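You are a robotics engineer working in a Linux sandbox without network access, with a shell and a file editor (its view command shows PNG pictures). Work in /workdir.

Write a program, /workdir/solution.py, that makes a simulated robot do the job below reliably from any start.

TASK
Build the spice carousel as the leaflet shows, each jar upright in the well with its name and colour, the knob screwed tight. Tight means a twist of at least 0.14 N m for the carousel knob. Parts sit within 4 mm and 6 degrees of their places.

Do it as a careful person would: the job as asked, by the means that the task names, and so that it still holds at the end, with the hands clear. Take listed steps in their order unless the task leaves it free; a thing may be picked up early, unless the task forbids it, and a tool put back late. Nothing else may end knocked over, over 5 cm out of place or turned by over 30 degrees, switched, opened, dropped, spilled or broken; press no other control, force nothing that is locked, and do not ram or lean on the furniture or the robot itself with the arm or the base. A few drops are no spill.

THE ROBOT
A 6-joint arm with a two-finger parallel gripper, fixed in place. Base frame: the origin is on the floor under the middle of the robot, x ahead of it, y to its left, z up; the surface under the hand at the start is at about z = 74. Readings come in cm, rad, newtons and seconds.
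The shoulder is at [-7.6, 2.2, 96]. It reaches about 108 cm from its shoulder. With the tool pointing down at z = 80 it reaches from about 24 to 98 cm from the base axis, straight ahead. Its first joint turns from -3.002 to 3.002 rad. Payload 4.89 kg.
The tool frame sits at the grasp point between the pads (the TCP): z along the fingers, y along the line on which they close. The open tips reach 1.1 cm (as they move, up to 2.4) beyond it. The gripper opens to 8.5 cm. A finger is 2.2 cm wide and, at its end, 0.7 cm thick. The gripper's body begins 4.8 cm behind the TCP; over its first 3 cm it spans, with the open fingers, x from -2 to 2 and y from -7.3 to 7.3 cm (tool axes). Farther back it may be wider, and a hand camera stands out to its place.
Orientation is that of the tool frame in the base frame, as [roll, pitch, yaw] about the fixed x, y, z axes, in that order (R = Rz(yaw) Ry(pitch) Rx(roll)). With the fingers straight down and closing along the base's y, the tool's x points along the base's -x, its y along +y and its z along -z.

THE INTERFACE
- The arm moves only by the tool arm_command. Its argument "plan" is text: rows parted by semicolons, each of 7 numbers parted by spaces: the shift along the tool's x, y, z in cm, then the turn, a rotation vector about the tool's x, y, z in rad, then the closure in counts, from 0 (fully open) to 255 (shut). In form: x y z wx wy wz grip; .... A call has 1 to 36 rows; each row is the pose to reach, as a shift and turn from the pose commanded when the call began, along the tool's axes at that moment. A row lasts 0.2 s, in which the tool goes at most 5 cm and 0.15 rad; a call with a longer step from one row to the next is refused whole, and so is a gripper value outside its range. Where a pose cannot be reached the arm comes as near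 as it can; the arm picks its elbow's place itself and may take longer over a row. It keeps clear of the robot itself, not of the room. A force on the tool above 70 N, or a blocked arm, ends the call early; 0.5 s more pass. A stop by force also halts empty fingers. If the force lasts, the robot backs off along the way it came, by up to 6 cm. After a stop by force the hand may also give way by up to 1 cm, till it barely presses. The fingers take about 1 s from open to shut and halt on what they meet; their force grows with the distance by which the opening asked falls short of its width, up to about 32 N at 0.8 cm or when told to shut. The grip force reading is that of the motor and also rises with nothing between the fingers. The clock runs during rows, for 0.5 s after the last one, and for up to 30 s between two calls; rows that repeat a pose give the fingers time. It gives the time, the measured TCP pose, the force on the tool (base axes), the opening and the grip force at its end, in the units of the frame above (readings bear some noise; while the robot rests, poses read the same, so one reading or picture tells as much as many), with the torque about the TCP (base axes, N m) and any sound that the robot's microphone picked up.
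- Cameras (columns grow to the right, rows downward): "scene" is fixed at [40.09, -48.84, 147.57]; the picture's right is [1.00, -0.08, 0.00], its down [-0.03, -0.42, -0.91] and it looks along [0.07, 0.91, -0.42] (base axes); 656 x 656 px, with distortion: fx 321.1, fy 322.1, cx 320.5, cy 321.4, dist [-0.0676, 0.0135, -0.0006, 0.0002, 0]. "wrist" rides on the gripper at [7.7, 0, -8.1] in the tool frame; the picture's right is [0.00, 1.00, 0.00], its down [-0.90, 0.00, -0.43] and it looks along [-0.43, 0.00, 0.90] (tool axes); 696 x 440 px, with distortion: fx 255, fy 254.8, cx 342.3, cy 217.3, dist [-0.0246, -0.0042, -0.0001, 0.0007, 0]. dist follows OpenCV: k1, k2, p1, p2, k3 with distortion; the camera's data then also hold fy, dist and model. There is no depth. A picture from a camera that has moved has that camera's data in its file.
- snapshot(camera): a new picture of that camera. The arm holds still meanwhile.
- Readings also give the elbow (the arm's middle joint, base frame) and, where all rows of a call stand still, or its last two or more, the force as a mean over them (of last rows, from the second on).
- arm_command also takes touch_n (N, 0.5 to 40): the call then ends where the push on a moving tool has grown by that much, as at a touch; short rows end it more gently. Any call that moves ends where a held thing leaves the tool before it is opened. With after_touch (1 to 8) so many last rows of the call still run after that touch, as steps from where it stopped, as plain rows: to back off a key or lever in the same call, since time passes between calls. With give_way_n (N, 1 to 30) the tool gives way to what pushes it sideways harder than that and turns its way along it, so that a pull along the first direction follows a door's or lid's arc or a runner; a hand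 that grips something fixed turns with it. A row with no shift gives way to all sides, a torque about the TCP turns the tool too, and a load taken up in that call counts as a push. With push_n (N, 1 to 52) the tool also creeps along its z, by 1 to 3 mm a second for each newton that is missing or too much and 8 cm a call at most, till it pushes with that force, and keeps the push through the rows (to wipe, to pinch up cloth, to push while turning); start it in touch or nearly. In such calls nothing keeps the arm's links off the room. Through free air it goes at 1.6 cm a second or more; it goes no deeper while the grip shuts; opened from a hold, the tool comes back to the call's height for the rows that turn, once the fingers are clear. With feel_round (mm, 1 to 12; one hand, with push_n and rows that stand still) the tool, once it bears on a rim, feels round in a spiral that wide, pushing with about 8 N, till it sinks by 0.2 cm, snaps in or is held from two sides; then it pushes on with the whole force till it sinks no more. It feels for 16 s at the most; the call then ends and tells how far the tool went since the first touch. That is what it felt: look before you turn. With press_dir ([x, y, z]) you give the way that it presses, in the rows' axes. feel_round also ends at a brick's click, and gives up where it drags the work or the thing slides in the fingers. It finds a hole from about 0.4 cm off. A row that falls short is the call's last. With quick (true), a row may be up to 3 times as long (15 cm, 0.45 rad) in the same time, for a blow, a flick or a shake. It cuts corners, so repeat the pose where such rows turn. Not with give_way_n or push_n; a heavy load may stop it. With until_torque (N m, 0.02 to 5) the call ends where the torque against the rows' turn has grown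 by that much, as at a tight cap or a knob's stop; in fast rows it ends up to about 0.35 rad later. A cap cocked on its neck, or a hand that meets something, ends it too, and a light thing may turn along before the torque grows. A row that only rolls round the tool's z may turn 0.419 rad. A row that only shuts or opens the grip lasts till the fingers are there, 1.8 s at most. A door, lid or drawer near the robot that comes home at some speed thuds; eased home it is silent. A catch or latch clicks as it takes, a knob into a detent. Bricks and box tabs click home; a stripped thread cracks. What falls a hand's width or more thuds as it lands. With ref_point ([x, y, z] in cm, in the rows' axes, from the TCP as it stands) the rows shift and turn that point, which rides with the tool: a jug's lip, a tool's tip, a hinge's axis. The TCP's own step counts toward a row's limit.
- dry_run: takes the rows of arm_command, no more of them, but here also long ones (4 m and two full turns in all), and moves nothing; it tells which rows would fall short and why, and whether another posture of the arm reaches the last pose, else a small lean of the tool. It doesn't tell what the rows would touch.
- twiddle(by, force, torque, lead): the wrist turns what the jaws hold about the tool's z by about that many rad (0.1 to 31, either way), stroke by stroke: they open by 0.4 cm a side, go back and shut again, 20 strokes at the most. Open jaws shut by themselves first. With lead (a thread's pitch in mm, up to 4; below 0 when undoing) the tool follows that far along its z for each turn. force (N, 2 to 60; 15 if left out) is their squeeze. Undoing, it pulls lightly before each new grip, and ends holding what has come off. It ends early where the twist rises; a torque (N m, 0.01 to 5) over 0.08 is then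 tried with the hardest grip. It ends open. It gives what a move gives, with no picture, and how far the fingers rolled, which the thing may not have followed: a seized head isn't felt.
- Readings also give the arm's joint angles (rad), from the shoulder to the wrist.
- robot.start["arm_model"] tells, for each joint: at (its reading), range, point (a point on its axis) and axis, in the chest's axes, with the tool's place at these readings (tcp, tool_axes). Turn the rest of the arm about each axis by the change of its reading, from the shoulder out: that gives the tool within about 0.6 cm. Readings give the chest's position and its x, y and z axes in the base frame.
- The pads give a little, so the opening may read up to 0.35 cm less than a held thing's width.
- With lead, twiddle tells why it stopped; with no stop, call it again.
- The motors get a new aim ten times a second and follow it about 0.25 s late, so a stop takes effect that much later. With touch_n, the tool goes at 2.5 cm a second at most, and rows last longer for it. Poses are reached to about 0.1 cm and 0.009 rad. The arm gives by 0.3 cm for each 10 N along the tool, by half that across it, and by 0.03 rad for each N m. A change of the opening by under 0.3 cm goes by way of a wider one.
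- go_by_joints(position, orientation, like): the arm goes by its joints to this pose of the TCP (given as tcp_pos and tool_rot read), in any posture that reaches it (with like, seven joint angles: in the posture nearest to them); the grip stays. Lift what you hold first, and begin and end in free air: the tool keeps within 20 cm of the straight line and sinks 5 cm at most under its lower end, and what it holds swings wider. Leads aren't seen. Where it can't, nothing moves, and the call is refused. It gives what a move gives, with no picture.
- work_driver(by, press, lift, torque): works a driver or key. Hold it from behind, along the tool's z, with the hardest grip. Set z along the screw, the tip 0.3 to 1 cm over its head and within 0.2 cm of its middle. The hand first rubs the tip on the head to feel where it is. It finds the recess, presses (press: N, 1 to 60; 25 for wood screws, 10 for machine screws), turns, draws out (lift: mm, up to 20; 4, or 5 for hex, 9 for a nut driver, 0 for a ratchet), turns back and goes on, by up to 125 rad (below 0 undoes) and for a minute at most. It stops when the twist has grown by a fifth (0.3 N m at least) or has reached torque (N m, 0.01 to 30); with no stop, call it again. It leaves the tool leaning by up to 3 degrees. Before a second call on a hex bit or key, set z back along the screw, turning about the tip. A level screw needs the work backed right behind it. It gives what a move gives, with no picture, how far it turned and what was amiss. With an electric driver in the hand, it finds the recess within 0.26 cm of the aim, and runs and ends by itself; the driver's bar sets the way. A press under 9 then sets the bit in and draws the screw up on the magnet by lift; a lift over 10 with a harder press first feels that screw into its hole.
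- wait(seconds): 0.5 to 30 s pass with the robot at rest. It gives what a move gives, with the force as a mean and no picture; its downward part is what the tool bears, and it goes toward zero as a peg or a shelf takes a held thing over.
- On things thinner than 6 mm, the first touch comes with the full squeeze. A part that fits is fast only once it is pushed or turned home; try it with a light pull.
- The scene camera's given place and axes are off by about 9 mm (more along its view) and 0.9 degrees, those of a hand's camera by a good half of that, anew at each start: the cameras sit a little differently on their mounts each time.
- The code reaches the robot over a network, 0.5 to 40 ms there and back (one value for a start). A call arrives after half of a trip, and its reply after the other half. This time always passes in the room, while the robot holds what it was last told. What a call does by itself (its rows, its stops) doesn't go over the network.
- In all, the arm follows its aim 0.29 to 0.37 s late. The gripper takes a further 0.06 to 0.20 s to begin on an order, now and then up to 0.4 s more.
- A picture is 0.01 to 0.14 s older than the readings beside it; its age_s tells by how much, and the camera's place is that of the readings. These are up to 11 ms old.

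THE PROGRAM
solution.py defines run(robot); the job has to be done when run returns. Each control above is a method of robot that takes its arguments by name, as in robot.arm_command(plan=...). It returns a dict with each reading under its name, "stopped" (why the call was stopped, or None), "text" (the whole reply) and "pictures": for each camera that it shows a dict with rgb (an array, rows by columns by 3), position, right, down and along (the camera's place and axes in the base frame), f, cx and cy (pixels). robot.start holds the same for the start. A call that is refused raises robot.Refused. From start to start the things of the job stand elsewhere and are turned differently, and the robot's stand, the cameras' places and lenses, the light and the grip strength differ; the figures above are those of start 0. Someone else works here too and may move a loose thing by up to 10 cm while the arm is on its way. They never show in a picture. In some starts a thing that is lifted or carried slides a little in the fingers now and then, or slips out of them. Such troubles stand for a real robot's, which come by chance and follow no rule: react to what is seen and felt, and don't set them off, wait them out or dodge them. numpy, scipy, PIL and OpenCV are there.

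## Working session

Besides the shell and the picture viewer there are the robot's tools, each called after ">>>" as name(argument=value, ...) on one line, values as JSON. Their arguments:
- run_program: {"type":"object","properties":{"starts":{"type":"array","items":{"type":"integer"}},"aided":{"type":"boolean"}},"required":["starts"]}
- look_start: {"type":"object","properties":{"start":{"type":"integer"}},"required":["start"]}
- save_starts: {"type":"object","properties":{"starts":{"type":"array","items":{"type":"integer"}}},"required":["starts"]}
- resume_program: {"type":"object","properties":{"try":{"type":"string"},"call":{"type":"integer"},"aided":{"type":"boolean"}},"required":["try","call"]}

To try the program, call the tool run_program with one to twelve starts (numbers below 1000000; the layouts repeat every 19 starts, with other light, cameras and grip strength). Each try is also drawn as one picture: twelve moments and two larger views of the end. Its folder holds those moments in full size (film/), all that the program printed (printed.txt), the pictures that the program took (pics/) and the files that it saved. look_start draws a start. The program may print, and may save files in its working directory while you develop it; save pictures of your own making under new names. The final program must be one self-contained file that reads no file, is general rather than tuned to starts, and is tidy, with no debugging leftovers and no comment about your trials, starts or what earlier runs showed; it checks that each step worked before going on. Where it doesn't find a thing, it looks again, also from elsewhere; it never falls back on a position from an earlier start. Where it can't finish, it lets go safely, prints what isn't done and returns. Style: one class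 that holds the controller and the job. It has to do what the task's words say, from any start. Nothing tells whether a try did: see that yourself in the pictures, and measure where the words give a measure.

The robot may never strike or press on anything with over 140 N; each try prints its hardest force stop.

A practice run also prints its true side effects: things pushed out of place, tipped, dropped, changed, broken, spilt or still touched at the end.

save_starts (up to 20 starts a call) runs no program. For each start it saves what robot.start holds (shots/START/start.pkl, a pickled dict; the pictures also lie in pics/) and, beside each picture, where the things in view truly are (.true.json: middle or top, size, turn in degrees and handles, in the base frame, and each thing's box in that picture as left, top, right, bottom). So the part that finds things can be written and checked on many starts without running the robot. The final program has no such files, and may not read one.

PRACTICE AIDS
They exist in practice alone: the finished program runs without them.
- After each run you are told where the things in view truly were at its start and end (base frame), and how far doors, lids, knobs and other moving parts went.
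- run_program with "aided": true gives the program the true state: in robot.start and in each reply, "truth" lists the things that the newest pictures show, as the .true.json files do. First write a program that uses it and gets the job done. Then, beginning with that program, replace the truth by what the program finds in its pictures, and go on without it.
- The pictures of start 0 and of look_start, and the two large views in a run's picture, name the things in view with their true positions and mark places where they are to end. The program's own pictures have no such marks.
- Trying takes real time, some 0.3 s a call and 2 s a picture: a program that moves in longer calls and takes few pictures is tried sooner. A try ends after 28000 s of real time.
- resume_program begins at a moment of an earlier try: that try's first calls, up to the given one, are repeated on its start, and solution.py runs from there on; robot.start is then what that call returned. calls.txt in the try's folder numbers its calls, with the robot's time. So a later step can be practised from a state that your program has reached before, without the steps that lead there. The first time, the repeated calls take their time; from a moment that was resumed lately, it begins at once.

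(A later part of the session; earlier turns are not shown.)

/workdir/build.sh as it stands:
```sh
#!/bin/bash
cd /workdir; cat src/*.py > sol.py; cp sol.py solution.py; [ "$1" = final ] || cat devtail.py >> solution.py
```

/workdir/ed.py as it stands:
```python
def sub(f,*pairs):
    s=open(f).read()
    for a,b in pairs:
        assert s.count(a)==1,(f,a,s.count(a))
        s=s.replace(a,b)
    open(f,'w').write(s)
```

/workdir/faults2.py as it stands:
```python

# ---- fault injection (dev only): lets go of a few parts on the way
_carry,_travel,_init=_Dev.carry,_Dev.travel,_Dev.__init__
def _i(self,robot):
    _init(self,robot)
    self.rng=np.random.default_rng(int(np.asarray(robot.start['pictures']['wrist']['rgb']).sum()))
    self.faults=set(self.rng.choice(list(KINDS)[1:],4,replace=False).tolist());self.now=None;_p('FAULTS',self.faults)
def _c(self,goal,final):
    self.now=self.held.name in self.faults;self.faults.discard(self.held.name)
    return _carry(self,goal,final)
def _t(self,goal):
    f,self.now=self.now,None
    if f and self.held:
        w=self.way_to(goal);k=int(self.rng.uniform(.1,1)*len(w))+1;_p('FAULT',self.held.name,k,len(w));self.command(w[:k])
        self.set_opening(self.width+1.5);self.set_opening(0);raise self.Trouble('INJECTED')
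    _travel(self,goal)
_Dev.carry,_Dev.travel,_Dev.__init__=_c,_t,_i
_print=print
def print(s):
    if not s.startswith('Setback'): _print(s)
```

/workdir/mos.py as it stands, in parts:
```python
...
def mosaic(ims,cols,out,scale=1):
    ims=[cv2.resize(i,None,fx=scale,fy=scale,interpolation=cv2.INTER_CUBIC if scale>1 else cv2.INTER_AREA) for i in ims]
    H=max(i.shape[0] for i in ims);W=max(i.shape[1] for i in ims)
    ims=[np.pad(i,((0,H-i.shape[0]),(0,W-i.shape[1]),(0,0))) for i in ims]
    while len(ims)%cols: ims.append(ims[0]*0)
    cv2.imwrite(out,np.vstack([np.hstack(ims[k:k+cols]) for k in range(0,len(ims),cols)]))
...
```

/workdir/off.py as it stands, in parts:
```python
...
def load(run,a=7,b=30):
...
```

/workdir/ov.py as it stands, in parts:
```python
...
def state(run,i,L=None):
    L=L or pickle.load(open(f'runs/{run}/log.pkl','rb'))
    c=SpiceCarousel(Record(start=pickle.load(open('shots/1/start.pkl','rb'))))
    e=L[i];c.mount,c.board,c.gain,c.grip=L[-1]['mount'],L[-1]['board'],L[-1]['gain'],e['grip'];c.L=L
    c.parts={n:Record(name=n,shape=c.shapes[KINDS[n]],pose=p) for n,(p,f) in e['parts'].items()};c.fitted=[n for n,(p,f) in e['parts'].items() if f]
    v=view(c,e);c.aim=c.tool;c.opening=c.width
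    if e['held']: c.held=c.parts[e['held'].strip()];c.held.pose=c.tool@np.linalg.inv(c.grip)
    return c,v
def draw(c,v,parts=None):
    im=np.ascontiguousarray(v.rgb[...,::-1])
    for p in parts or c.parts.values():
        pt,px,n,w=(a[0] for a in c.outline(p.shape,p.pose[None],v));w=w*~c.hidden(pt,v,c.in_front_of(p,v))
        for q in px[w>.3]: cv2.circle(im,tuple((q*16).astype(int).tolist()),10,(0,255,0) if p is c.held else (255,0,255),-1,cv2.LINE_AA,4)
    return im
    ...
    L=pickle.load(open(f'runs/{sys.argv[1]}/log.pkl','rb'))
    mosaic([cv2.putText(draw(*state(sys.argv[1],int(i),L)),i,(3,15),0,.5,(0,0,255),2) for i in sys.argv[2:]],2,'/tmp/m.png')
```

>>> run_program(starts=[122,123,124,126,128,129,131,132], aided=true)

```text
start 122: the program crashed; ended at 0 s after 0 calls; force stops 0; side effects: none; picture: runs/025_start122/film.png
truly, at the start (base frame, cm): carousel foot middle [46.0, 57.0, 85.3], turned 0.0 degrees; brass bearing middle [65.2, 37.1, 76.0], turned -62.0 degrees; spacer tube middle [54.5, 69.2, 78.8], turned 2.0 degrees; thyme jar middle [73.1, 50.0, 78.9], turned 2.0 degrees; sage jar middle [44.5, 43.9, 78.9], turned 180.0 degrees; mint jar middle [75.8, 36.6, 78.9], turned 53.0 degrees; rosemary jar middle [55.6, 46.0, 78.9], turned 110.0 degrees; garlic jar middle [34.3, 62.7, 78.9], turned 93.0 degrees; pepper jar middle [44.1, 70.9, 78.9], turned 40.0 degrees; walnut tier middle [22.5, 44.8, 77.4], turned 0.0 degrees; paprika jar middle [57.5, 55.6, 78.9], turned -110.0 degrees; cumin jar middle [68.1, 56.7, 78.9], turned -32.0 degrees; turmeric jar middle [68.3, 70.9, 78.9], turned -45.0 degrees; cloves jar middle [75.5, 62.7, 78.9], turned 168.0 degrees; sumac jar middle [59.6, 37.4, 78.9], turned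 -178.0 degrees; juniper jar middle [36.0, 70.2, 78.9], turned -132.0 degrees
truly, at the end (base frame, cm): carousel foot middle [46.0, 57.0, 85.3], turned 0.0 degrees; brass bearing middle [65.2, 37.1, 76.0], turned -62.0 degrees; spacer tube middle [54.5, 69.2, 78.8], turned 2.0 degrees; thyme jar middle [73.1, 50.0, 78.9], turned 2.0 degrees; sage jar middle [44.5, 43.9, 78.9], turned 180.0 degrees; mint jar middle [75.8, 36.6, 78.9], turned 53.0 degrees; rosemary jar middle [55.6, 46.0, 78.9], turned 110.0 degrees; garlic jar middle [34.3, 62.7, 78.9], turned 93.0 degrees; pepper jar middle [44.1, 70.9, 78.9], turned 40.0 degrees; walnut tier middle [22.5, 44.8, 77.4], turned 0.0 degrees; paprika jar middle [57.5, 55.6, 78.9], turned -110.0 degrees; cumin jar middle [68.1, 56.7, 78.9], turned -32.0 degrees; turmeric jar middle [68.3, 70.9, 78.9], turned -45.0 degrees; cloves jar middle [75.5, 62.7, 78.9], turned 168.0 degrees; sumac jar middle [59.6, 37.4, 78.9], turned -178.0 degrees; juniper jar middle [36.0, 70.2, 78.9], turned -132.0 degrees
Traceback (most recent call last):
  File "solution.py", line 1676, in run
    c=_Dev(_Rob(robot));t=_tm.time()
  File "solution.py", line 1686, in _i
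    self.faults=set(self.rng.choice(list(KINDS)[1:],4,replace=False).tolist());self.now=None;_p('FAULTS',self.faults)
                                                                                             ~~^^^^^^^^^^^^^^^^^^^^^^
  File "solution.py", line 1627, in _p
    def _p(*a): print(*a,file=_F,flush=True)
                ~~~~~^^^^^^^^^^^^^^^^^^^^^^^
TypeError: print() got an unexpected keyword argument 'file'

start 123: the program crashed; ended at 0 s after 0 calls; force stops 0; side effects: none; picture: runs/025_start123/film.png
truly, at the start (base frame, cm): carousel foot middle [51.8, -36.3, 85.3], turned -90.0 degrees; brass bearing middle [40.6, -29.2, 76.0], turned -60.0 degrees; spacer tube middle [54.4, -46.5, 78.8], turned 130.0 degrees; thyme jar middle [40.1, -43.0, 78.9], turned -128.0 degrees; sage jar middle [61.5, -58.1, 78.9], turned -89.0 degrees; mint jar middle [65.8, -66.6, 78.9], turned -67.0 degrees; rosemary jar middle [62.8, -32.9, 78.9], turned -85.0 degrees; garlic jar middle [65.4, -25.0, 78.9], turned 173.0 degrees; pepper jar middle [31.1, -66.8, 78.9], turned -29.0 degrees; walnut tier middle [39.8, -12.7, 77.4], turned -90.0 degrees; paprika jar middle [31.9, -46.9, 78.9], turned 4.0 degrees; cumin jar middle [66.2, -44.5, 78.9], turned -145.0 degrees; turmeric jar middle [46.8, -66.6, 78.9], turned 50.0 degrees; cloves jar middle [31.5, -60.4, 78.9], turned -78.0 degrees; sumac jar middle [38.2, -50.8, 78.9], turned 133.0 degrees; juniper jar middle [67.5, -59.3, 78.9], turned 167.0 degrees
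truly, at the end (base frame, cm): carousel foot middle [51.8, -36.3, 85.3], turned -90.0 degrees; brass bearing middle [40.6, -29.2, 76.0], turned -60.0 degrees; spacer tube middle [54.4, -46.5, 78.8], turned 130.0 degrees; thyme jar middle [40.1, -43.0, 78.9], turned -128.0 degrees; sage jar middle [61.5, -58.1, 78.9], turned -89.0 degrees; mint jar middle [65.8, -66.6, 78.9], turned -67.0 degrees; rosemary jar middle [62.8, -32.9, 78.9], turned -85.0 degrees; garlic jar middle [65.4, -25.0, 78.9], turned 173.0 degrees; pepper jar middle [31.1, -66.8, 78.9], turned -29.0 degrees; walnut tier middle [39.8, -12.7, 77.4], turned -90.0 degrees; paprika jar middle [31.9, -46.9, 78.9], turned 4.0 degrees; cumin jar middle [66.2, -44.5, 78.9], turned -145.0 degrees; turmeric jar middle [46.8, -66.6, 78.9], turned 50.0 degrees; cloves jar middle [31.5, -60.4, 78.9], turned -78.0 degrees; sumac jar middle [38.2, -50.8, 78.9], turned 133.0 degrees; juniper jar middle [67.5, -59.3, 78.9], turned 167.0 degrees
Traceback (most recent call last):
  File "solution.py", line 1676, in run
    c=_Dev(_Rob(robot));t=_tm.time()
  File "solution.py", line 1686, in _i
    self.faults=set(self.rng.choice(list(KINDS)[1:],4,replace=False).tolist());self.now=None;_p('FAULTS',self.faults)
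                                                                                             ~~^^^^^^^^^^^^^^^^^^^^^^
  File "solution.py", line 1627, in _p
    def _p(*a): print(*a,file=_F,flush=True)
                ~~~~~^^^^^^^^^^^^^^^^^^^^^^^
TypeError: print() got an unexpected keyword argument 'file'

start 124: the program crashed; ended at 0 s after 0 calls; force stops 0; side effects: none; picture: runs/025_start124/film.png
truly, at the start (base frame, cm): carousel foot middle [46.4, 48.2, 85.3], turned -70.0 degrees; brass bearing middle [41.1, 32.3, 76.0], turned -70.0 degrees; spacer tube middle [39.8, 62.9, 78.8], turned -35.0 degrees; thyme jar middle [76.4, 38.6, 78.9], turned 150.0 degrees; sage jar middle [72.4, 29.4, 78.9], turned -99.0 degrees; mint jar middle [68.1, 56.0, 78.9], turned -3.0 degrees; rosemary jar middle [66.7, 62.7, 78.9], turned 82.0 degrees; garlic jar middle [74.0, 62.9, 78.9], turned -20.0 degrees; pepper jar middle [66.6, 27.3, 78.9], turned 175.0 degrees; walnut tier middle [27.5, 34.8, 77.4], turned 0.0 degrees; paprika jar middle [60.9, 48.9, 78.9], turned 28.0 degrees; cumin jar middle [61.4, 55.6, 78.9], turned 90.0 degrees; turmeric jar middle [82.1, 28.6, 78.9], turned -2.0 degrees; cloves jar middle [57.3, 27.9, 78.9], turned -115.0 degrees; sumac jar middle [83.6, 42.1, 78.9], turned -62.0 degrees; juniper jar middle [83.3, 56.7, 77.3], turned -87.0 degrees
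truly, at the end (base frame, cm): carousel foot middle [46.4, 48.2, 85.3], turned -70.0 degrees; brass bearing middle [41.1, 32.3, 76.0], turned -70.0 degrees; spacer tube middle [39.8, 62.9, 78.8], turned -35.0 degrees; thyme jar middle [76.4, 38.6, 78.9], turned 150.0 degrees; sage jar middle [72.4, 29.4, 78.9], turned -99.0 degrees; mint jar middle [68.1, 56.0, 78.9], turned -3.0 degrees; rosemary jar middle [66.7, 62.7, 78.9], turned 82.0 degrees; garlic jar middle [74.0, 62.9, 78.9], turned -20.0 degrees; pepper jar middle [66.6, 27.3, 78.9], turned 175.0 degrees; walnut tier middle [27.5, 34.8, 77.4], turned 0.0 degrees; paprika jar middle [60.9, 48.9, 78.9], turned 28.0 degrees; cumin jar middle [61.4, 55.6, 78.9], turned 90.0 degrees; turmeric jar middle [82.1, 28.6, 78.9], turned -2.0 degrees; cloves jar middle [57.3, 27.9, 78.9], turned -115.0 degrees; sumac jar middle [83.6, 42.1, 78.9], turned -62.0 degrees; juniper jar middle [83.3, 56.7, 77.3], turned -87.0 degrees
Traceback (most recent call last):
  File "solution.py", line 1676, in run
    c=_Dev(_Rob(robot));t=_tm.time()
  File "solution.py", line 1686, in _i
    self.faults=set(self.rng.choice(list(KINDS)[1:],4,replace=False).tolist());self.now=None;_p('FAULTS',self.faults)
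                                                                                             ~~^^^^^^^^^^^^^^^^^^^^^^
  File "solution.py", line 1627, in _p
    def _p(*a): print(*a,file=_F,flush=True)
                ~~~~~^^^^^^^^^^^^^^^^^^^^^^^
TypeError: print() got an unexpected keyword argument 'file'

start 126: the program crashed; ended at 0 s after 0 calls; force stops 0; side effects: none; picture: runs/025_start126/film.png
truly, at the start (base frame, cm): carousel foot middle [49.8, 48.1, 85.3], turned 4.0 degrees; brass bearing middle [58.3, 23.8, 75.4], turned -59.0 degrees; spacer tube middle [40.6, 36.0, 78.8], turned 172.0 degrees; thyme jar middle [67.1, 36.4, 78.9], turned 3.0 degrees; sage jar middle [59.7, 34.2, 78.9], turned -75.0 degrees; mint jar middle [78.4, 39.5, 78.9], turned 7.0 degrees; rosemary jar middle [44.3, 26.3, 78.9], turned 9.0 degrees; garlic jar middle [43.2, 60.2, 78.9], turned -135.0 degrees; pepper jar middle [71.7, 42.4, 78.9], turned -105.0 degrees; walnut tier middle [22.5, 34.8, 77.4], turned 0.0 degrees; paprika jar middle [55.6, 63.6, 78.9], turned 90.0 degrees; cumin jar middle [72.9, 62.1, 78.9], turned -86.0 degrees; turmeric jar middle [72.9, 25.7, 78.9], turned 140.0 degrees; cloves jar middle [78.8, 48.3, 78.9], turned -82.0 degrees; sumac jar middle [77.2, 32.5, 78.9], turned 75.0 degrees; juniper jar middle [66.4, 62.1, 78.9], turned -47.0 degrees
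truly, at the end (base frame, cm): carousel foot middle [49.8, 48.1, 85.3], turned 4.0 degrees; brass bearing middle [58.3, 23.8, 75.4], turned -59.0 degrees; spacer tube middle [40.6, 36.0, 78.8], turned 172.0 degrees; thyme jar middle [67.1, 36.4, 78.9], turned 3.0 degrees; sage jar middle [59.7, 34.2, 78.9], turned -75.0 degrees; mint jar middle [78.4, 39.5, 78.9], turned 7.0 degrees; rosemary jar middle [44.3, 26.3, 78.9], turned 9.0 degrees; garlic jar middle [43.2, 60.2, 78.9], turned -135.0 degrees; pepper jar middle [71.7, 42.4, 78.9], turned -105.0 degrees; walnut tier middle [22.5, 34.8, 77.4], turned 0.0 degrees; paprika jar middle [55.6, 63.6, 78.9], turned 90.0 degrees; cumin jar middle [72.9, 62.1, 78.9], turned -86.0 degrees; turmeric jar middle [72.9, 25.7, 78.9], turned 140.0 degrees; cloves jar middle [78.8, 48.3, 78.9], turned -82.0 degrees; sumac jar middle [77.2, 32.5, 78.9], turned 75.0 degrees; juniper jar middle [66.4, 62.1, 78.9], turned -47.0 degrees
Traceback (most recent call last):
  File "solution.py", line 1676, in run
    c=_Dev(_Rob(robot));t=_tm.time()
  File "solution.py", line 1686, in _i
    self.faults=set(self.rng.choice(list(KINDS)[1:],4,replace=False).tolist());self.now=None;_p('FAULTS',self.faults)
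                                                                                             ~~^^^^^^^^^^^^^^^^^^^^^^
  File "solution.py", line 1627, in _p
    def _p(*a): print(*a,file=_F,flush=True)
                ~~~~~^^^^^^^^^^^^^^^^^^^^^^^
TypeError: print() got an unexpected keyword argument 'file'

start 128: the program crashed; ended at 0 s after 0 calls; force stops 0; side effects: none; picture: runs/025_start128/film.png
truly, at the start (base frame, cm): carousel foot middle [51.0, 47.0, 85.3], turned 0.0 degrees; brass bearing middle [43.1, 59.8, 76.0], turned -36.0 degrees; spacer tube middle [56.9, 35.8, 78.8], turned 164.0 degrees; thyme jar middle [57.5, 26.3, 78.9], turned 176.0 degrees; sage jar middle [62.9, 39.3, 78.9], turned -157.0 degrees; mint jar middle [83.8, 39.8, 78.9], turned 138.0 degrees; rosemary jar middle [80.1, 26.2, 78.9], turned -167.0 degrees; garlic jar middle [49.9, 58.3, 78.9], turned -95.0 degrees; pepper jar middle [64.2, 25.9, 78.9], turned 22.0 degrees; walnut tier middle [27.5, 34.8, 77.4], turned 0.0 degrees; paprika jar middle [74.8, 46.0, 78.9], turned 179.0 degrees; cumin jar middle [83.4, 54.7, 78.9], turned -123.0 degrees; turmeric jar middle [79.7, 33.0, 78.9], turned -7.0 degrees; cloves jar middle [59.2, 57.7, 78.9], turned 76.0 degrees; sumac jar middle [71.4, 38.9, 78.9], turned 90.0 degrees; juniper jar middle [76.1, 59.3, 78.9], turned 19.0 degrees
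truly, at the end (base frame, cm): carousel foot middle [51.0, 47.0, 85.3], turned 0.0 degrees; brass bearing middle [43.1, 59.8, 76.0], turned -36.0 degrees; spacer tube middle [56.9, 35.8, 78.8], turned 164.0 degrees; thyme jar middle [57.5, 26.3, 78.9], turned 176.0 degrees; sage jar middle [62.9, 39.3, 78.9], turned -157.0 degrees; mint jar middle [83.8, 39.8, 78.9], turned 138.0 degrees; rosemary jar middle [80.1, 26.2, 78.9], turned -167.0 degrees; garlic jar middle [49.9, 58.3, 78.9], turned -95.0 degrees; pepper jar middle [64.2, 25.9, 78.9], turned 22.0 degrees; walnut tier middle [27.5, 34.8, 77.4], turned 0.0 degrees; paprika jar middle [74.8, 46.0, 78.9], turned 179.0 degrees; cumin jar middle [83.4, 54.7, 78.9], turned -123.0 degrees; turmeric jar middle [79.7, 33.0, 78.9], turned -7.0 degrees; cloves jar middle [59.2, 57.7, 78.9], turned 76.0 degrees; sumac jar middle [71.4, 38.9, 78.9], turned 90.0 degrees; juniper jar middle [76.1, 59.3, 78.9], turned 19.0 degrees
Traceback (most recent call last):
  File "solution.py", line 1676, in run
    c=_Dev(_Rob(robot));t=_tm.time()
  File "solution.py", line 1686, in _i
    self.faults=set(self.rng.choice(list(KINDS)[1:],4,replace=False).tolist());self.now=None;_p('FAULTS',self.faults)
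                                                                                             ~~^^^^^^^^^^^^^^^^^^^^^^
  File "solution.py", line 1627, in _p
    def _p(*a): print(*a,file=_F,flush=True)
                ~~~~~^^^^^^^^^^^^^^^^^^^^^^^
TypeError: print() got an unexpected keyword argument 'file'

start 129: the program crashed; ended at 0 s after 0 calls; force stops 0; side effects: none; picture: runs/025_start129/film.png
truly, at the start (base frame, cm): carousel foot middle [56.0, 47.0, 85.3], turned 0.0 degrees; brass bearing middle [44.3, 37.3, 76.0], turned 114.0 degrees; spacer tube middle [86.5, 34.9, 78.8], turned -134.0 degrees; thyme jar middle [78.8, 47.2, 78.9], turned -156.0 degrees; sage jar middle [88.0, 49.2, 78.9], turned 65.0 degrees; mint jar middle [63.3, 33.7, 78.9], turned 51.0 degrees; rosemary jar middle [87.0, 25.5, 78.9], turned 39.0 degrees; garlic jar middle [69.9, 35.7, 78.9], turned -106.0 degrees; pepper jar middle [76.9, 27.3, 78.9], turned 96.0 degrees; walnut tier middle [32.5, 34.8, 77.4], turned 0.0 degrees; paprika jar middle [55.3, 29.0, 78.9], turned 94.0 degrees; cumin jar middle [88.0, 57.7, 78.9], turned -56.0 degrees; turmeric jar middle [62.5, 26.3, 78.9], turned -47.0 degrees; cloves jar middle [88.5, 41.3, 78.9], turned -153.0 degrees; sumac jar middle [55.1, 58.8, 78.9], turned 150.0 degrees; juniper jar middle [77.6, 56.1, 78.9], turned -7.0 degrees
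truly, at the end (base frame, cm): carousel foot middle [56.0, 47.0, 85.3], turned 0.0 degrees; brass bearing middle [44.3, 37.3, 76.0], turned 114.0 degrees; spacer tube middle [86.5, 34.9, 78.8], turned -134.0 degrees; thyme jar middle [78.8, 47.2, 78.9], turned -156.0 degrees; sage jar middle [88.0, 49.2, 78.9], turned 65.0 degrees; mint jar middle [63.3, 33.7, 78.9], turned 51.0 degrees; rosemary jar middle [87.0, 25.5, 78.9], turned 39.0 degrees; garlic jar middle [69.9, 35.7, 78.9], turned -106.0 degrees; pepper jar middle [76.9, 27.3, 78.9], turned 96.0 degrees; walnut tier middle [32.5, 34.8, 77.4], turned 0.0 degrees; paprika jar middle [55.3, 29.0, 78.9], turned 94.0 degrees; cumin jar middle [88.0, 57.7, 78.9], turned -56.0 degrees; turmeric jar middle [62.5, 26.3, 78.9], turned -47.0 degrees; cloves jar middle [88.5, 41.3, 78.9], turned -153.0 degrees; sumac jar middle [55.1, 58.8, 78.9], turned 150.0 degrees; juniper jar middle [77.6, 56.1, 78.9], turned -7.0 degrees
Traceback (most recent call last):
  File "solution.py", line 1676, in run
    c=_Dev(_Rob(robot));t=_tm.time()
  File "solution.py", line 1686, in _i
    self.faults=set(self.rng.choice(list(KINDS)[1:],4,replace=False).tolist());self.now=None;_p('FAULTS',self.faults)
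                                                                                             ~~^^^^^^^^^^^^^^^^^^^^^^
  File "solution.py", line 1627, in _p
    def _p(*a): print(*a,file=_F,flush=True)
                ~~~~~^^^^^^^^^^^^^^^^^^^^^^^
TypeError: print() got an unexpected keyword argument 'file'

start 131: the program crashed; ended at 0 s after 0 calls; force stops 0; side effects: none; picture: runs/025_start131/film.png
truly, at the start (base frame, cm): carousel foot middle [60.6, -20.4, 85.3], turned 145.0 degrees; brass bearing middle [36.5, -14.0, 76.0], turned -61.0 degrees; spacer tube middle [45.1, -43.7, 78.8], turned 15.0 degrees; thyme jar middle [42.7, -26.9, 78.9], turned 168.0 degrees; sage jar middle [73.2, -48.6, 78.9], turned 11.0 degrees; mint jar middle [86.5, -60.5, 76.0], turned 150.0 degrees; rosemary jar middle [46.3, -38.4, 78.9], turned -107.0 degrees; garlic jar middle [66.1, -35.5, 78.9], turned -90.0 degrees; pepper jar middle [35.8, -40.2, 78.9], turned 156.0 degrees; walnut tier middle [44.8, 2.5, 77.4], turned -90.0 degrees; paprika jar middle [55.8, -37.3, 78.9], turned 74.0 degrees; cumin jar middle [65.5, -51.7, 78.9], turned -26.0 degrees; turmeric jar middle [40.5, -53.0, 78.9], turned 116.0 degrees; cloves jar middle [49.7, -51.4, 78.9], turned -118.0 degrees; sumac jar middle [66.7, -43.7, 78.9], turned 1.0 degrees; juniper jar middle [73.3, -33.9, 78.9], turned -14.0 degrees
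truly, at the end (base frame, cm): carousel foot middle [60.6, -20.4, 85.3], turned 145.0 degrees; brass bearing middle [36.5, -14.0, 76.0], turned -61.0 degrees; spacer tube middle [45.1, -43.7, 78.8], turned 15.0 degrees; thyme jar middle [42.7, -26.9, 78.9], turned 168.0 degrees; sage jar middle [73.2, -48.6, 78.9], turned 11.0 degrees; mint jar middle [86.5, -60.5, 76.0], turned 150.0 degrees; rosemary jar middle [46.3, -38.4, 78.9], turned -107.0 degrees; garlic jar middle [66.1, -35.5, 78.9], turned -90.0 degrees; pepper jar middle [35.8, -40.2, 78.9], turned 156.0 degrees; walnut tier middle [44.8, 2.5, 77.4], turned -90.0 degrees; paprika jar middle [55.8, -37.3, 78.9], turned 74.0 degrees; cumin jar middle [65.5, -51.7, 78.9], turned -26.0 degrees; turmeric jar middle [40.5, -53.0, 78.9], turned 116.0 degrees; cloves jar middle [49.7, -51.4, 78.9], turned -118.0 degrees; sumac jar middle [66.7, -43.7, 78.9], turned 1.0 degrees; juniper jar middle [73.3, -33.9, 78.9], turned -14.0 degrees
Traceback (most recent call last):
  File "solution.py", line 1676, in run
    c=_Dev(_Rob(robot));t=_tm.time()
  File "solution.py", line 1686, in _i
    self.faults=set(self.rng.choice(list(KINDS)[1:],4,replace=False).tolist());self.now=None;_p('FAULTS',self.faults)
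                                                                                             ~~^^^^^^^^^^^^^^^^^^^^^^
  File "solution.py", line 1627, in _p
    def _p(*a): print(*a,file=_F,flush=True)
                ~~~~~^^^^^^^^^^^^^^^^^^^^^^^
TypeError: print() got an unexpected keyword argument 'file'

start 132: the program crashed; ended at 0 s after 0 calls; force stops 0; side effects: none; picture: runs/025_start132/film.png
truly, at the start (base frame, cm): carousel foot middle [51.0, 52.0, 85.3], turned 0.0 degrees; brass bearing middle [65.1, 31.8, 76.0], turned -73.0 degrees; spacer tube middle [45.0, 33.2, 78.8], turned 159.0 degrees; thyme jar middle [43.8, 40.8, 78.9], turned -41.0 degrees; sage jar middle [78.7, 51.9, 78.9], turned 121.0 degrees; mint jar middle [74.1, 37.2, 78.9], turned 114.0 degrees; rosemary jar middle [63.5, 48.3, 78.9], turned -142.0 degrees; garlic jar middle [72.8, 60.0, 78.9], turned 67.0 degrees; pepper jar middle [51.2, 30.5, 78.9], turned -168.0 degrees; walnut tier middle [27.5, 39.8, 77.4], turned 0.0 degrees; paprika jar middle [53.7, 64.0, 78.9], turned -138.0 degrees; cumin jar middle [79.7, 61.1, 78.9], turned 0.0 degrees; turmeric jar middle [85.7, 65.0, 78.9], turned -3.0 degrees; cloves jar middle [77.0, 30.4, 78.9], turned 81.0 degrees; sumac jar middle [62.8, 55.8, 78.9], turned 39.0 degrees; juniper jar middle [70.6, 67.9, 78.9], turned -127.0 degrees
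truly, at the end (base frame, cm): carousel foot middle [51.0, 52.0, 85.3], turned 0.0 degrees; brass bearing middle [65.1, 31.8, 76.0], turned -73.0 degrees; spacer tube middle [45.0, 33.2, 78.8], turned 159.0 degrees; thyme jar middle [43.8, 40.8, 78.9], turned -41.0 degrees; sage jar middle [78.7, 51.9, 78.9], turned 121.0 degrees; mint jar middle [74.1, 37.2, 78.9], turned 114.0 degrees; rosemary jar middle [63.5, 48.3, 78.9], turned -142.0 degrees; garlic jar middle [72.8, 60.0, 78.9], turned 67.0 degrees; pepper jar middle [51.2, 30.5, 78.9], turned -168.0 degrees; walnut tier middle [27.5, 39.8, 77.4], turned 0.0 degrees; paprika jar middle [53.7, 64.0, 78.9], turned -138.0 degrees; cumin jar middle [79.7, 61.1, 78.9], turned 0.0 degrees; turmeric jar middle [85.7, 65.0, 78.9], turned -3.0 degrees; cloves jar middle [77.0, 30.4, 78.9], turned 81.0 degrees; sumac jar middle [62.8, 55.8, 78.9], turned 39.0 degrees; juniper jar middle [70.6, 67.9, 78.9], turned -127.0 degrees
Traceback (most recent call last):
  File "solution.py", line 1676, in run
    c=_Dev(_Rob(robot));t=_tm.time()
  File "solution.py", line 1686, in _i
    self.faults=set(self.rng.choice(list(KINDS)[1:],4,replace=False).tolist());self.now=None;_p('FAULTS',self.faults)
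                                                                                             ~~^^^^^^^^^^^^^^^^^^^^^^
  File "solution.py", line 1627, in _p
    def _p(*a): print(*a,file=_F,flush=True)
                ~~~~~^^^^^^^^^^^^^^^^^^^^^^^
TypeError: print() got an unexpected keyword argument 'file'
```

```bash
cd /workdir && python - <<'E'
from ed import sub
sub('faults2.py',('''def print(s):
    if not s.startswith('Setback'): _print(s)''','''def print(*a,**k):
    if k or not str(a[0]).startswith('Setback'): _print(*a,**k)'''))
E
./build.sh; cat faults2.py >> solution.py; rm -rf runs/025_*/pics; cat > smoke.py <<'E'
import os,pickle,runpy
start=pickle.load(open('/workdir/shots/1/start.pkl','rb'));os.chdir('/tmp')
class R:
    class Refused(Exception): pass
    def __init__(s): s.start=start
    def arm_command(s,**k): raise s.Refused('smoke')
runpy.run_path('/workdir/solution.py')['run'](R())
E
python smoke.py; head -2 /tmp/trace.txt; tail -1 /tmp/trace.txt
```

```text
Stopped: smoke. Not fitted: bearing, walnut tier, garlic, pepper, thyme, sage, mint, rosemary, spacer, bamboo tier, sumac, juniper, paprika, cumin, turmeric, cloves, knob.
The hand is not clear: smoke.
FAULTS {'walnut tier', 'cumin', 'juniper', 'pepper'}
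Traceback (most recent call last):
END real 0 cpu 1 MB 95
```

>>> run_program(starts=[122,123,124,126,128,129,131,132], aided=true)

```text
start 122: the program ran to its end; ended at 3776 s after 1788 calls; force stops 0; side effects: jar mint broken; picture: runs/026_start122/film.png
truly, at the start (base frame, cm): carousel foot middle [46.0, 57.0, 85.3], turned 0.0 degrees; brass bearing middle [65.2, 37.1, 76.0], turned -62.0 degrees; spacer tube middle [54.5, 69.2, 78.8], turned 2.0 degrees; thyme jar middle [73.1, 50.0, 78.9], turned 2.0 degrees; sage jar middle [44.5, 43.9, 78.9], turned 180.0 degrees; mint jar middle [75.8, 36.6, 78.9], turned 53.0 degrees; rosemary jar middle [55.6, 46.0, 78.9], turned 110.0 degrees; garlic jar middle [34.3, 62.7, 78.9], turned 93.0 degrees; pepper jar middle [44.1, 70.9, 78.9], turned 40.0 degrees; walnut tier middle [22.5, 44.8, 77.4], turned 0.0 degrees; paprika jar middle [57.5, 55.6, 78.9], turned -110.0 degrees; cumin jar middle [68.1, 56.7, 78.9], turned -32.0 degrees; turmeric jar middle [68.3, 70.9, 78.9], turned -45.0 degrees; cloves jar middle [75.5, 62.7, 78.9], turned 168.0 degrees; sumac jar middle [59.6, 37.4, 78.9], turned -178.0 degrees; juniper jar middle [36.0, 70.2, 78.9], turned -132.0 degrees
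truly, at the end (base frame, cm): carousel foot middle [46.1, 57.1, 85.3], turned 0.0 degrees; spacer tube middle [54.5, 69.2, 78.8], turned 2.0 degrees; thyme jar middle [51.1, 59.9, 82.3], turned 101.0 degrees; sage jar middle [46.2, 62.9, 82.4], turned -149.0 degrees; rosemary jar middle [55.6, 46.0, 78.9], turned 110.0 degrees; garlic jar middle [34.3, 62.7, 78.9], turned 93.0 degrees; pepper jar middle [51.1, 54.2, 82.4], turned 19.0 degrees; walnut tier middle [46.1, 57.1, 80.7], turned -1.0 degrees; paprika jar middle [57.5, 55.6, 78.9], turned -110.0 degrees; cumin jar middle [68.1, 56.7, 78.9], turned -32.0 degrees; turmeric jar middle [68.3, 70.9, 78.9], turned -45.0 degrees; cloves jar middle [75.5, 62.7, 78.9], turned 168.0 degrees; sumac jar middle [59.6, 37.4, 78.9], turned -178.0 degrees; juniper jar middle [36.0, 70.2, 78.9], turned -132.0 degrees; bamboo tier middle [22.5, 64.2, 77.4], turned 0.0 degrees; carousel knob middle [67.9, 44.9, 78.6], turned 179.0 degrees
Stopped: cannot find mint. Not fitted: garlic, mint, rosemary, spacer, bamboo tier, sumac, juniper, paprika, cumin, turmeric, cloves, knob.

start 123: the program ran to its end; ended at 2309 s after 954 calls; force stops 0; side effects: braise onion tipped; jar sumac broken; braise onion was pushed out of place; picture: runs/026_start123/film.png
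truly, at the start (base frame, cm): carousel foot middle [51.8, -36.3, 85.3], turned -90.0 degrees; brass bearing middle [40.6, -29.2, 76.0], turned -60.0 degrees; spacer tube middle [54.4, -46.5, 78.8], turned 130.0 degrees; thyme jar middle [40.1, -43.0, 78.9], turned -128.0 degrees; sage jar middle [61.5, -58.1, 78.9], turned -89.0 degrees; mint jar middle [65.8, -66.6, 78.9], turned -67.0 degrees; rosemary jar middle [62.8, -32.9, 78.9], turned -85.0 degrees; garlic jar middle [65.4, -25.0, 78.9], turned 173.0 degrees; pepper jar middle [31.1, -66.8, 78.9], turned -29.0 degrees; walnut tier middle [39.8, -12.7, 77.4], turned -90.0 degrees; paprika jar middle [31.9, -46.9, 78.9], turned 4.0 degrees; cumin jar middle [66.2, -44.5, 78.9], turned -145.0 degrees; turmeric jar middle [46.8, -66.6, 78.9], turned 50.0 degrees; cloves jar middle [31.5, -60.4, 78.9], turned -78.0 degrees; sumac jar middle [38.2, -50.8, 78.9], turned 133.0 degrees; juniper jar middle [67.5, -59.3, 78.9], turned 167.0 degrees
truly, at the end (base frame, cm): carousel foot middle [51.9, -36.3, 85.3], turned -90.0 degrees; spacer tube middle [51.8, -36.3, 86.2], turned 126.0 degrees; thyme jar middle [54.8, -41.2, 82.5], turned -73.0 degrees; sage jar middle [57.7, -36.4, 82.5], turned -28.0 degrees; mint jar middle [54.9, -31.4, 82.5], turned -36.0 degrees; rosemary jar middle [49.1, -31.4, 82.5], turned -44.0 degrees; garlic jar middle [46.3, -36.3, 82.5], turned -157.0 degrees; pepper jar middle [49.1, -41.2, 82.5], turned -88.0 degrees; walnut tier middle [51.9, -36.3, 80.6], turned -90.0 degrees; paprika jar middle [54.6, -41.4, 93.6], turned -16.0 degrees; cumin jar middle [57.7, -36.4, 93.6], turned 164.0 degrees; turmeric jar middle [54.9, -31.4, 93.8], turned 158.0 degrees; cloves jar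 middle [31.5, -60.4, 78.9], turned -78.0 degrees; sumac jar middle [-882.5, 1372.6, -6000.0], turned 44.0 degrees; juniper jar middle [49.0, -41.3, 93.7], turned -106.0 degrees; bamboo tier middle [51.9, -36.3, 91.8], turned -91.0 degrees
Stopped: the parts are not where they were. Not fitted: sumac, cloves, knob.

start 124: the program ran to its end; ended at 1302 s after 572 calls; force stops 0; side effects: none; picture: runs/026_start124/film.png
truly, at the start (base frame, cm): carousel foot middle [46.4, 48.2, 85.3], turned -70.0 degrees; brass bearing middle [41.1, 32.3, 76.0], turned -70.0 degrees; spacer tube middle [39.8, 62.9, 78.8], turned -35.0 degrees; thyme jar middle [76.4, 38.6, 78.9], turned 150.0 degrees; sage jar middle [72.4, 29.4, 78.9], turned -99.0 degrees; mint jar middle [68.1, 56.0, 78.9], turned -3.0 degrees; rosemary jar middle [66.7, 62.7, 78.9], turned 82.0 degrees; garlic jar middle [74.0, 62.9, 78.9], turned -20.0 degrees; pepper jar middle [66.6, 27.3, 78.9], turned 175.0 degrees; walnut tier middle [27.5, 34.8, 77.4], turned 0.0 degrees; paprika jar middle [60.9, 48.9, 78.9], turned 28.0 degrees; cumin jar middle [61.4, 55.6, 78.9], turned 90.0 degrees; turmeric jar middle [82.1, 28.6, 78.9], turned -2.0 degrees; cloves jar middle [57.3, 27.9, 78.9], turned -115.0 degrees; sumac jar middle [83.6, 42.1, 78.9], turned -62.0 degrees; juniper jar middle [83.3, 56.7, 77.3], turned -87.0 degrees
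truly, at the end (base frame, cm): carousel foot middle [46.7, 48.0, 85.3], turned -73.0 degrees; sage jar middle [47.2, 53.7, 82.5], turned 14.0 degrees; mint jar middle [42.0, 51.3, 82.5], turned 1.0 degrees; rosemary jar middle [41.7, 45.5, 82.5], turned -13.0 degrees; garlic jar middle [46.3, 42.2, 82.5], turned 22.0 degrees; walnut tier middle [46.7, 48.0, 80.6], turned -4.0 degrees; paprika jar middle [51.7, 50.6, 93.7], turned 23.0 degrees; cumin jar middle [47.0, 53.7, 93.7], turned 168.0 degrees; turmeric jar middle [41.9, 51.1, 93.7], turned 75.0 degrees; cloves jar middle [41.6, 45.4, 93.7], turned -140.0 degrees; sumac jar middle [46.3, 42.4, 93.7], turned -25.0 degrees; juniper jar middle [51.4, 45.0, 93.7], turned 111.0 degrees; bamboo tier middle [46.6, 48.0, 91.8], turned -3.0 degrees; carousel knob middle [46.7, 48.0, 97.3], turned 8.0 degrees; large beech board middle [51.0, 44.5, 74.7], turned 0.0 degrees
The carousel is built and its knob is tight.

start 126: the program ran to its end; ended at 1438 s after 657 calls; force stops 0; side effects: none; picture: runs/026_start126/film.png
truly, at the start (base frame, cm): carousel foot middle [49.8, 48.1, 85.3], turned 4.0 degrees; brass bearing middle [58.3, 23.8, 75.4], turned -59.0 degrees; spacer tube middle [40.6, 36.0, 78.8], turned 172.0 degrees; thyme jar middle [67.1, 36.4, 78.9], turned 3.0 degrees; sage jar middle [59.7, 34.2, 78.9], turned -75.0 degrees; mint jar middle [78.4, 39.5, 78.9], turned 7.0 degrees; rosemary jar middle [44.3, 26.3, 78.9], turned 9.0 degrees; garlic jar middle [43.2, 60.2, 78.9], turned -135.0 degrees; pepper jar middle [71.7, 42.4, 78.9], turned -105.0 degrees; walnut tier middle [22.5, 34.8, 77.4], turned 0.0 degrees; paprika jar middle [55.6, 63.6, 78.9],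 turned 90.0 degrees; cumin jar middle [72.9, 62.1, 78.9], turned -86.0 degrees; turmeric jar middle [72.9, 25.7, 78.9], turned 140.0 degrees; cloves jar middle [78.8, 48.3, 78.9], turned -82.0 degrees; sumac jar middle [77.2, 32.5, 78.9], turned 75.0 degrees; juniper jar middle [66.4, 62.1, 78.9], turned -47.0 degrees
truly, at the end (base frame, cm): carousel foot middle [49.8, 48.2, 85.3], turned 3.0 degrees; sage jar middle [49.8, 53.8, 82.5], turned 56.0 degrees; mint jar middle [44.8, 51.0, 82.5], turned -73.0 degrees; rosemary jar middle [44.8, 45.3, 82.5], turned -61.0 degrees; garlic jar middle [49.7, 42.5, 82.5], turned -46.0 degrees; walnut tier middle [49.7, 48.2, 80.6], turned 0.0 degrees; paprika jar middle [54.7, 50.9, 93.7], turned 28.0 degrees; cumin jar middle [49.8, 53.7, 93.7], turned -132.0 degrees; turmeric jar middle [44.9, 50.9, 93.7], turned -108.0 degrees; cloves jar middle [44.8, 45.3, 93.7], turned 9.0 degrees; sumac jar middle [49.8, 42.5, 93.7], turned 136.0 degrees; juniper jar middle [54.6, 45.3, 93.7], turned -70.0 degrees; bamboo tier middle [49.8, 48.1, 91.8], turned 0.0 degrees; carousel knob middle [49.8, 48.2, 97.3], turned 91.0 degrees; large beech board middle [46.0, 44.5, 74.7], turned 0.0 degrees; spice carousel leaflet middle [59.2, 80.2, 87.3], turned 5.0 degrees
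The carousel is built and its knob is tight.

start 128: the program ran to its end; ended at 1195 s after 560 calls; force stops 0; side effects: jar juniper was dropped, not set down; jar garlic was dropped, not set down; carousel upper was dropped, not set down; jar paprika was dropped, not set down; picture: runs/026_start128/film.png
truly, at the start (base frame, cm): carousel foot middle [51.0, 47.0, 85.3], turned 0.0 degrees; brass bearing middle [43.1, 59.8, 76.0], turned -36.0 degrees; spacer tube middle [56.9, 35.8, 78.8], turned 164.0 degrees; thyme jar middle [57.5, 26.3, 78.9], turned 176.0 degrees; sage jar middle [62.9, 39.3, 78.9], turned -157.0 degrees; mint jar middle [83.8, 39.8, 78.9], turned 138.0 degrees; rosemary jar middle [80.1, 26.2, 78.9], turned -167.0 degrees; garlic jar middle [49.9, 58.3, 78.9], turned -95.0 degrees; pepper jar middle [64.2, 25.9, 78.9], turned 22.0 degrees; walnut tier middle [27.5, 34.8, 77.4], turned 0.0 degrees; paprika jar middle [74.8, 46.0, 78.9], turned 179.0 degrees; cumin jar middle [83.4, 54.7, 78.9], turned -123.0 degrees; turmeric jar middle [79.7, 33.0, 78.9], turned -7.0 degrees; cloves jar middle [59.2, 57.7, 78.9], turned 76.0 degrees; sumac jar middle [71.4, 38.9, 78.9], turned 90.0 degrees; juniper jar middle [76.1, 59.3, 78.9], turned 19.0 degrees
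truly, at the end (base frame, cm): carousel foot middle [51.0, 47.0, 85.3], turned 0.0 degrees; rosemary jar middle [46.0, 44.3, 82.5], turned -137.0 degrees; garlic jar middle [50.8, 41.2, 82.5], turned 132.0 degrees; pepper jar middle [55.8, 44.0, 82.5], turned -149.0 degrees; walnut tier middle [51.0, 47.0, 80.6], turned -1.0 degrees; paprika jar middle [55.9, 49.8, 93.7], turned -65.0 degrees; cumin jar middle [51.0, 52.7, 93.7], turned 176.0 degrees; turmeric jar middle [46.0, 49.8, 93.7], turned 91.0 degrees; cloves jar middle [46.0, 44.0, 93.7], turned 147.0 degrees; sumac jar middle [50.9, 41.2, 93.7], turned -49.0 degrees; juniper jar middle [55.9, 44.0, 93.7], turned -46.0 degrees; bamboo tier middle [50.9, 47.0, 91.8], turned 0.0 degrees; carousel knob middle [51.0, 47.0, 97.3], turned -80.0 degrees; large beech board middle [51.0, 44.5, 74.7], turned 0.0 degrees
The carousel is built and its knob is tight.

start 129: the program ran to its end; ended at 4498 s after 1982 calls; force stops 0; side effects: none; picture: runs/026_start129/film.png
truly, at the start (base frame, cm): carousel foot middle [56.0, 47.0, 85.3], turned 0.0 degrees; brass bearing middle [44.3, 37.3, 76.0], turned 114.0 degrees; spacer tube middle [86.5, 34.9, 78.8], turned -134.0 degrees; thyme jar middle [78.8, 47.2, 78.9], turned -156.0 degrees; sage jar middle [88.0, 49.2, 78.9], turned 65.0 degrees; mint jar middle [63.3, 33.7, 78.9], turned 51.0 degrees; rosemary jar middle [87.0, 25.5, 78.9], turned 39.0 degrees; garlic jar middle [69.9, 35.7, 78.9], turned -106.0 degrees; pepper jar middle [76.9, 27.3, 78.9], turned 96.0 degrees; walnut tier middle [32.5, 34.8, 77.4], turned 0.0 degrees; paprika jar middle [55.3, 29.0, 78.9], turned 94.0 degrees; cumin jar middle [88.0, 57.7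, 78.9], turned -56.0 degrees; turmeric jar middle [62.5, 26.3, 78.9], turned -47.0 degrees; cloves jar middle [88.5, 41.3, 78.9], turned -153.0 degrees; sumac jar middle [55.1, 58.8, 78.9], turned 150.0 degrees; juniper jar middle [77.6, 56.1, 78.9], turned -7.0 degrees
truly, at the end (base frame, cm): carousel foot middle [56.0, 47.0, 85.3], turned 0.0 degrees; sage jar middle [55.9, 52.6, 82.5], turned -40.0 degrees; mint jar middle [51.1, 49.8, 82.5], turned 11.0 degrees; rosemary jar middle [51.0, 44.1, 82.5], turned 99.0 degrees; garlic jar middle [56.0, 41.2, 82.5], turned -52.0 degrees; walnut tier middle [55.9, 47.0, 80.6], turned 0.0 degrees; paprika jar middle [60.8, 49.9, 93.7], turned 119.0 degrees; cumin jar middle [55.9, 52.6, 93.7], turned -146.0 degrees; turmeric jar middle [51.0, 49.7, 93.7], turned 52.0 degrees; cloves jar middle [51.1, 44.0, 93.7], turned -73.0 degrees; sumac jar middle [56.1, 41.1, 93.7], turned -80.0 degrees; juniper jar middle [60.9, 44.2, 93.7], turned 14.0 degrees; bamboo tier middle [56.0, 46.9, 91.8], turned 1.0 degrees; carousel knob middle [58.0, 48.6, 97.0], turned 112.0 degrees; green tea towel middle [9.1, 38.8, 76.0], its own corners [[-5.1, 39.5, 74.1], [8.8, 31.2, 74.1], [17.8, 48.3, 74.1], [1.0, 42.0, 74.3]], 23% lying open
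Stopped: the parts are not where they were. Not fitted: knob.

start 131: the program ran to its end; ended at 1677 s after 718 calls; force stops 0; side effects: none; picture: runs/026_start131/film.png
truly, at the start (base frame, cm): carousel foot middle [60.6, -20.4, 85.3], turned 145.0 degrees; brass bearing middle [36.5, -14.0, 76.0], turned -61.0 degrees; spacer tube middle [45.1, -43.7, 78.8], turned 15.0 degrees; thyme jar middle [42.7, -26.9, 78.9], turned 168.0 degrees; sage jar middle [73.2, -48.6, 78.9], turned 11.0 degrees; mint jar middle [86.5, -60.5, 76.0], turned 150.0 degrees; rosemary jar middle [46.3, -38.4, 78.9], turned -107.0 degrees; garlic jar middle [66.1, -35.5, 78.9], turned -90.0 degrees; pepper jar middle [35.8, -40.2, 78.9], turned 156.0 degrees; walnut tier middle [44.8, 2.5, 77.4], turned -90.0 degrees; paprika jar middle [55.8, -37.3, 78.9], turned 74.0 degrees; cumin jar middle [65.5, -51.7, 78.9], turned -26.0 degrees; turmeric jar middle [40.5, -53.0, 78.9], turned 116.0 degrees; cloves jar middle [49.7, -51.4, 78.9], turned -118.0 degrees; sumac jar middle [66.7, -43.7, 78.9], turned 1.0 degrees; juniper jar middle [73.3, -33.9, 78.9], turned -14.0 degrees
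truly, at the end (base frame, cm): carousel foot middle [60.6, -20.4, 85.3], turned 145.0 degrees; thyme jar middle [63.6, -25.4, 82.5], turned 49.0 degrees; rosemary jar middle [57.8, -15.6, 82.5], turned -105.0 degrees; garlic jar middle [55.0, -20.5, 82.5], turned -97.0 degrees; pepper jar middle [57.8, -25.4, 82.5], turned -64.0 degrees; walnut tier middle [60.7, -20.4, 80.6], turned -90.0 degrees; paprika jar middle [63.4, -25.3, 93.7], turned 124.0 degrees; cumin jar middle [66.4, -20.5, 93.7], turned -49.0 degrees; turmeric jar middle [63.4, -15.5, 93.7], turned -177.0 degrees; cloves jar middle [57.8, -15.5, 93.7], turned -119.0 degrees; sumac jar middle [54.8, -20.4, 93.7], turned 120.0 degrees; juniper jar middle [57.7, -25.3, 93.7], turned -104.0 degrees; bamboo tier middle [60.6, -20.4, 91.8], turned -91.0 degrees; carousel knob middle [60.6, -20.4, 97.3], turned -81.0 degrees; large beech board middle [54.5, -21.0, 74.7], turned -90.0 degrees
The carousel is built and its knob is tight.

start 132: the program ran to its end; ended at 6163 s after 2654 calls; force stops 0; side effects: carousel ring was dropped, not set down; jar sage was dropped, not set down; carousel upper was dropped, not set down; jar pepper was dropped, not set down; picture: runs/026_start132/film.png
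truly, at the start (base frame, cm): carousel foot middle [51.0, 52.0, 85.3], turned 0.0 degrees; brass bearing middle [65.1, 31.8, 76.0], turned -73.0 degrees; spacer tube middle [45.0, 33.2, 78.8], turned 159.0 degrees; thyme jar middle [43.8, 40.8, 78.9], turned -41.0 degrees; sage jar middle [78.7, 51.9, 78.9], turned 121.0 degrees; mint jar middle [74.1, 37.2, 78.9], turned 114.0 degrees; rosemary jar middle [63.5, 48.3, 78.9], turned -142.0 degrees; garlic jar middle [72.8, 60.0, 78.9], turned 67.0 degrees; pepper jar middle [51.2, 30.5, 78.9], turned -168.0 degrees; walnut tier middle [27.5, 39.8, 77.4], turned 0.0 degrees; paprika jar middle [53.7, 64.0, 78.9], turned -138.0 degrees; cumin jar middle [79.7, 61.1, 78.9], turned 0.0 degrees; turmeric jar middle [85.7, 65.0, 78.9], turned -3.0 degrees; cloves jar middle [77.0, 30.4, 78.9], turned 81.0 degrees; sumac jar middle [62.8, 55.8, 78.9], turned 39.0 degrees; juniper jar middle [70.6, 67.9, 78.9], turned -127.0 degrees
truly, at the end (base frame, cm): carousel foot middle [51.0, 52.0, 85.3], turned 0.0 degrees; spacer tube middle [51.0, 52.0, 86.2], turned 169.0 degrees; thyme jar middle [56.0, 54.7, 82.5], turned 49.0 degrees; sage jar middle [51.1, 57.7, 82.5], turned 60.0 degrees; mint jar middle [46.2, 54.8, 82.5], turned 22.0 degrees; rosemary jar middle [46.0, 49.1, 82.5], turned 37.0 degrees; garlic jar middle [50.9, 46.3, 82.5], turned 65.0 degrees; pepper jar middle [55.9, 49.0, 82.5], turned -101.0 degrees; walnut tier middle [51.0, 51.9, 80.6], turned -1.0 degrees; paprika jar middle [53.7, 64.0, 78.9], turned -138.0 degrees; cumin jar middle [79.7, 61.1, 78.9], turned 0.0 degrees; turmeric jar middle [85.7, 65.0, 78.9], turned -3.0 degrees; cloves jar middle [77.0, 30.4, 78.9], turned 80.0 degrees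; sumac jar middle [62.8, 55.8, 78.9], turned 38.0 degrees; juniper jar middle [70.6, 67.9, 78.9], turned -127.0 degrees; bamboo tier middle [23.9, 57.5, 77.4], turned 150.0 degrees
Stopped: cannot find bamboo tier. Not fitted: bamboo tier, sumac, juniper, paprika, cumin, turmeric, cloves, knob.
```

```bash
cd /workdir; ./build.sh; grep -n "^TAKE\|^FIND \[(\|^TROUBLE\|^FAULT " runs/026_start123/trace.txt | sed 's/  */ /g' | cut -c1-110 | sed -n '/FAULT sumac/,$p' | head -16; grep -n "^TAKE\|^FIND \[(\|^TROUBLE\|^FAULT " runs/026_start129/trace.txt | sed 's/  */ /g' | cut -c1-110 | sed -n '/FAULT knob/,$p' | uniq -f1 | head -14;  grep -A16 "^FAULT bamboo" runs/026_start132/trace.txt | grep "snap\|FAULT" | tr '\n' ' '; grep -A16 "^FAULT knob" runs/026_start129/trace.txt | grep "snap\|FAULT"| tr '\n' ' '
```

```text
646:FAULT sumac 21 28
651:TROUBLE INJECTED
738:FIND [('sumac', 0.49, [51.5, -83.1, 77.8], 0.97)] missing []
741:TAKE sumac cost 0.6 lean 0 tilt 13 goal [ 53.37 -64.08 75.3 ] [0. 0. 1.] STOPOVER span 4.0
749:TROUBLE the parts are not where they were
762:FIND [('sumac', 0.7, [51.5, -83.2, 77.5], -0.99)] missing []
765:TAKE sumac cost 8.5 lean 128 tilt 48 goal [ 41.01 -53.32 77.3 ] [ 0.69 -0.72 0. ] STOPOVER span 4.0
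776:TROUBLE the fingers did not close on the sumac
790:FIND [('sumac', 0.58, [51.7, -75.3, 77.8], 1.0)] missing []
793:TAKE sumac cost 0.3 lean 0 tilt 4 goal [ 46.17 -36.05 90.31] [ 0.03 -0.02 1. ] span 4.0
801:TROUBLE the parts are not where they were
814:FIND [('sumac', 0.7, [51.6, -75.8, 77.3], -1.0)] missing []
817:TAKE sumac cost 8.3 lean 136 tilt 41 goal [ 51.03 -61.04 77.3 ] [-1. 0.02 0. ] STOPOVER span 4.0
821:TROUBLE the parts are not where they were
834:FIND [('sumac', 0.55, [51.6, -75.8, 77.5], 1.0)] missing []
837:TAKE sumac cost 0.4 lean 0 tilt 0 goal [ 46.17 -36.05 90.31] [ 0.03 -0.02 1. ] span 4.0
721:FAULT knob 18 22
725:TROUBLE INJECTED
820:TROUBLE cannot find knob
1101:FIND [('knob', 0.44, [18.7, 21.5, 90.7], 0.36)] missing []
1102:TAKE knob cost 6.3 lean 104 tilt 38 goal [24.96 47.98 77. ] [ 0.71 -0.71 0. ] STOPOVER span 3.4
1107:TROUBLE the parts are not where they were
1190:TROUBLE cannot find knob
1355:FIND [('knob', 0.47, [18.9, 21.6, 90.7], 0.4)] missing []
1356:TAKE knob cost 6.4 lean 104 tilt 39 goal [30.59 52.65 77. ] [-1. 0. 0.] STOPOVER span 3.4
1362:TROUBLE the parts are not where they were
1447:TROUBLE cannot find knob
1618:FIND [('knob', 0.46, [20.5, 20.4, 83.0], -0.2)] missing []
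1619:TAKE knob cost 3.7 lean 48 tilt 54 goal [27.29 45.65 75.3 ] [0. 0. 1.] STOPOVER span 3.4
1624:TROUBLE the parts are not where they were
FAULT bamboo tier 13 17   #1020 snap 436   #1022 snap 437   #1024 snap 438   #1026 snap 439 FAULT knob 18 22   #504 snap 154   #506 snap 155   #508 snap 156   #510 snap 157   #512 snap 158 
```

```bash
cd /workdir && sed -n '750,762p' runs/026_start123/trace.txt | grep snap | tr '\n' ' '; cat > /tmp/o.py <<'E'
import sys;sys.path.append('/workdir')
from ov import *
ims=[]
for a in sys.argv[1:]:
    r,i=a.split(':');ims.append(cv2.putText(draw(*state(r,int(i))),a,(3,15),0,.5,(0,0,255),2))
mosaic(ims,2,'/tmp/m.png')
E
i=$(sed -n '750,762p' runs/026_start123/trace.txt | grep snap | sed -n 2p | awk '{print $3}'); python /tmp/o.py 026_start132:437 026_start129:155 026_start129:157 026_start123:$i
```

```text
  #530 snap 179   #532 snap 180   #534 snap 181   #536 snap 182   #538 snap 183 
```

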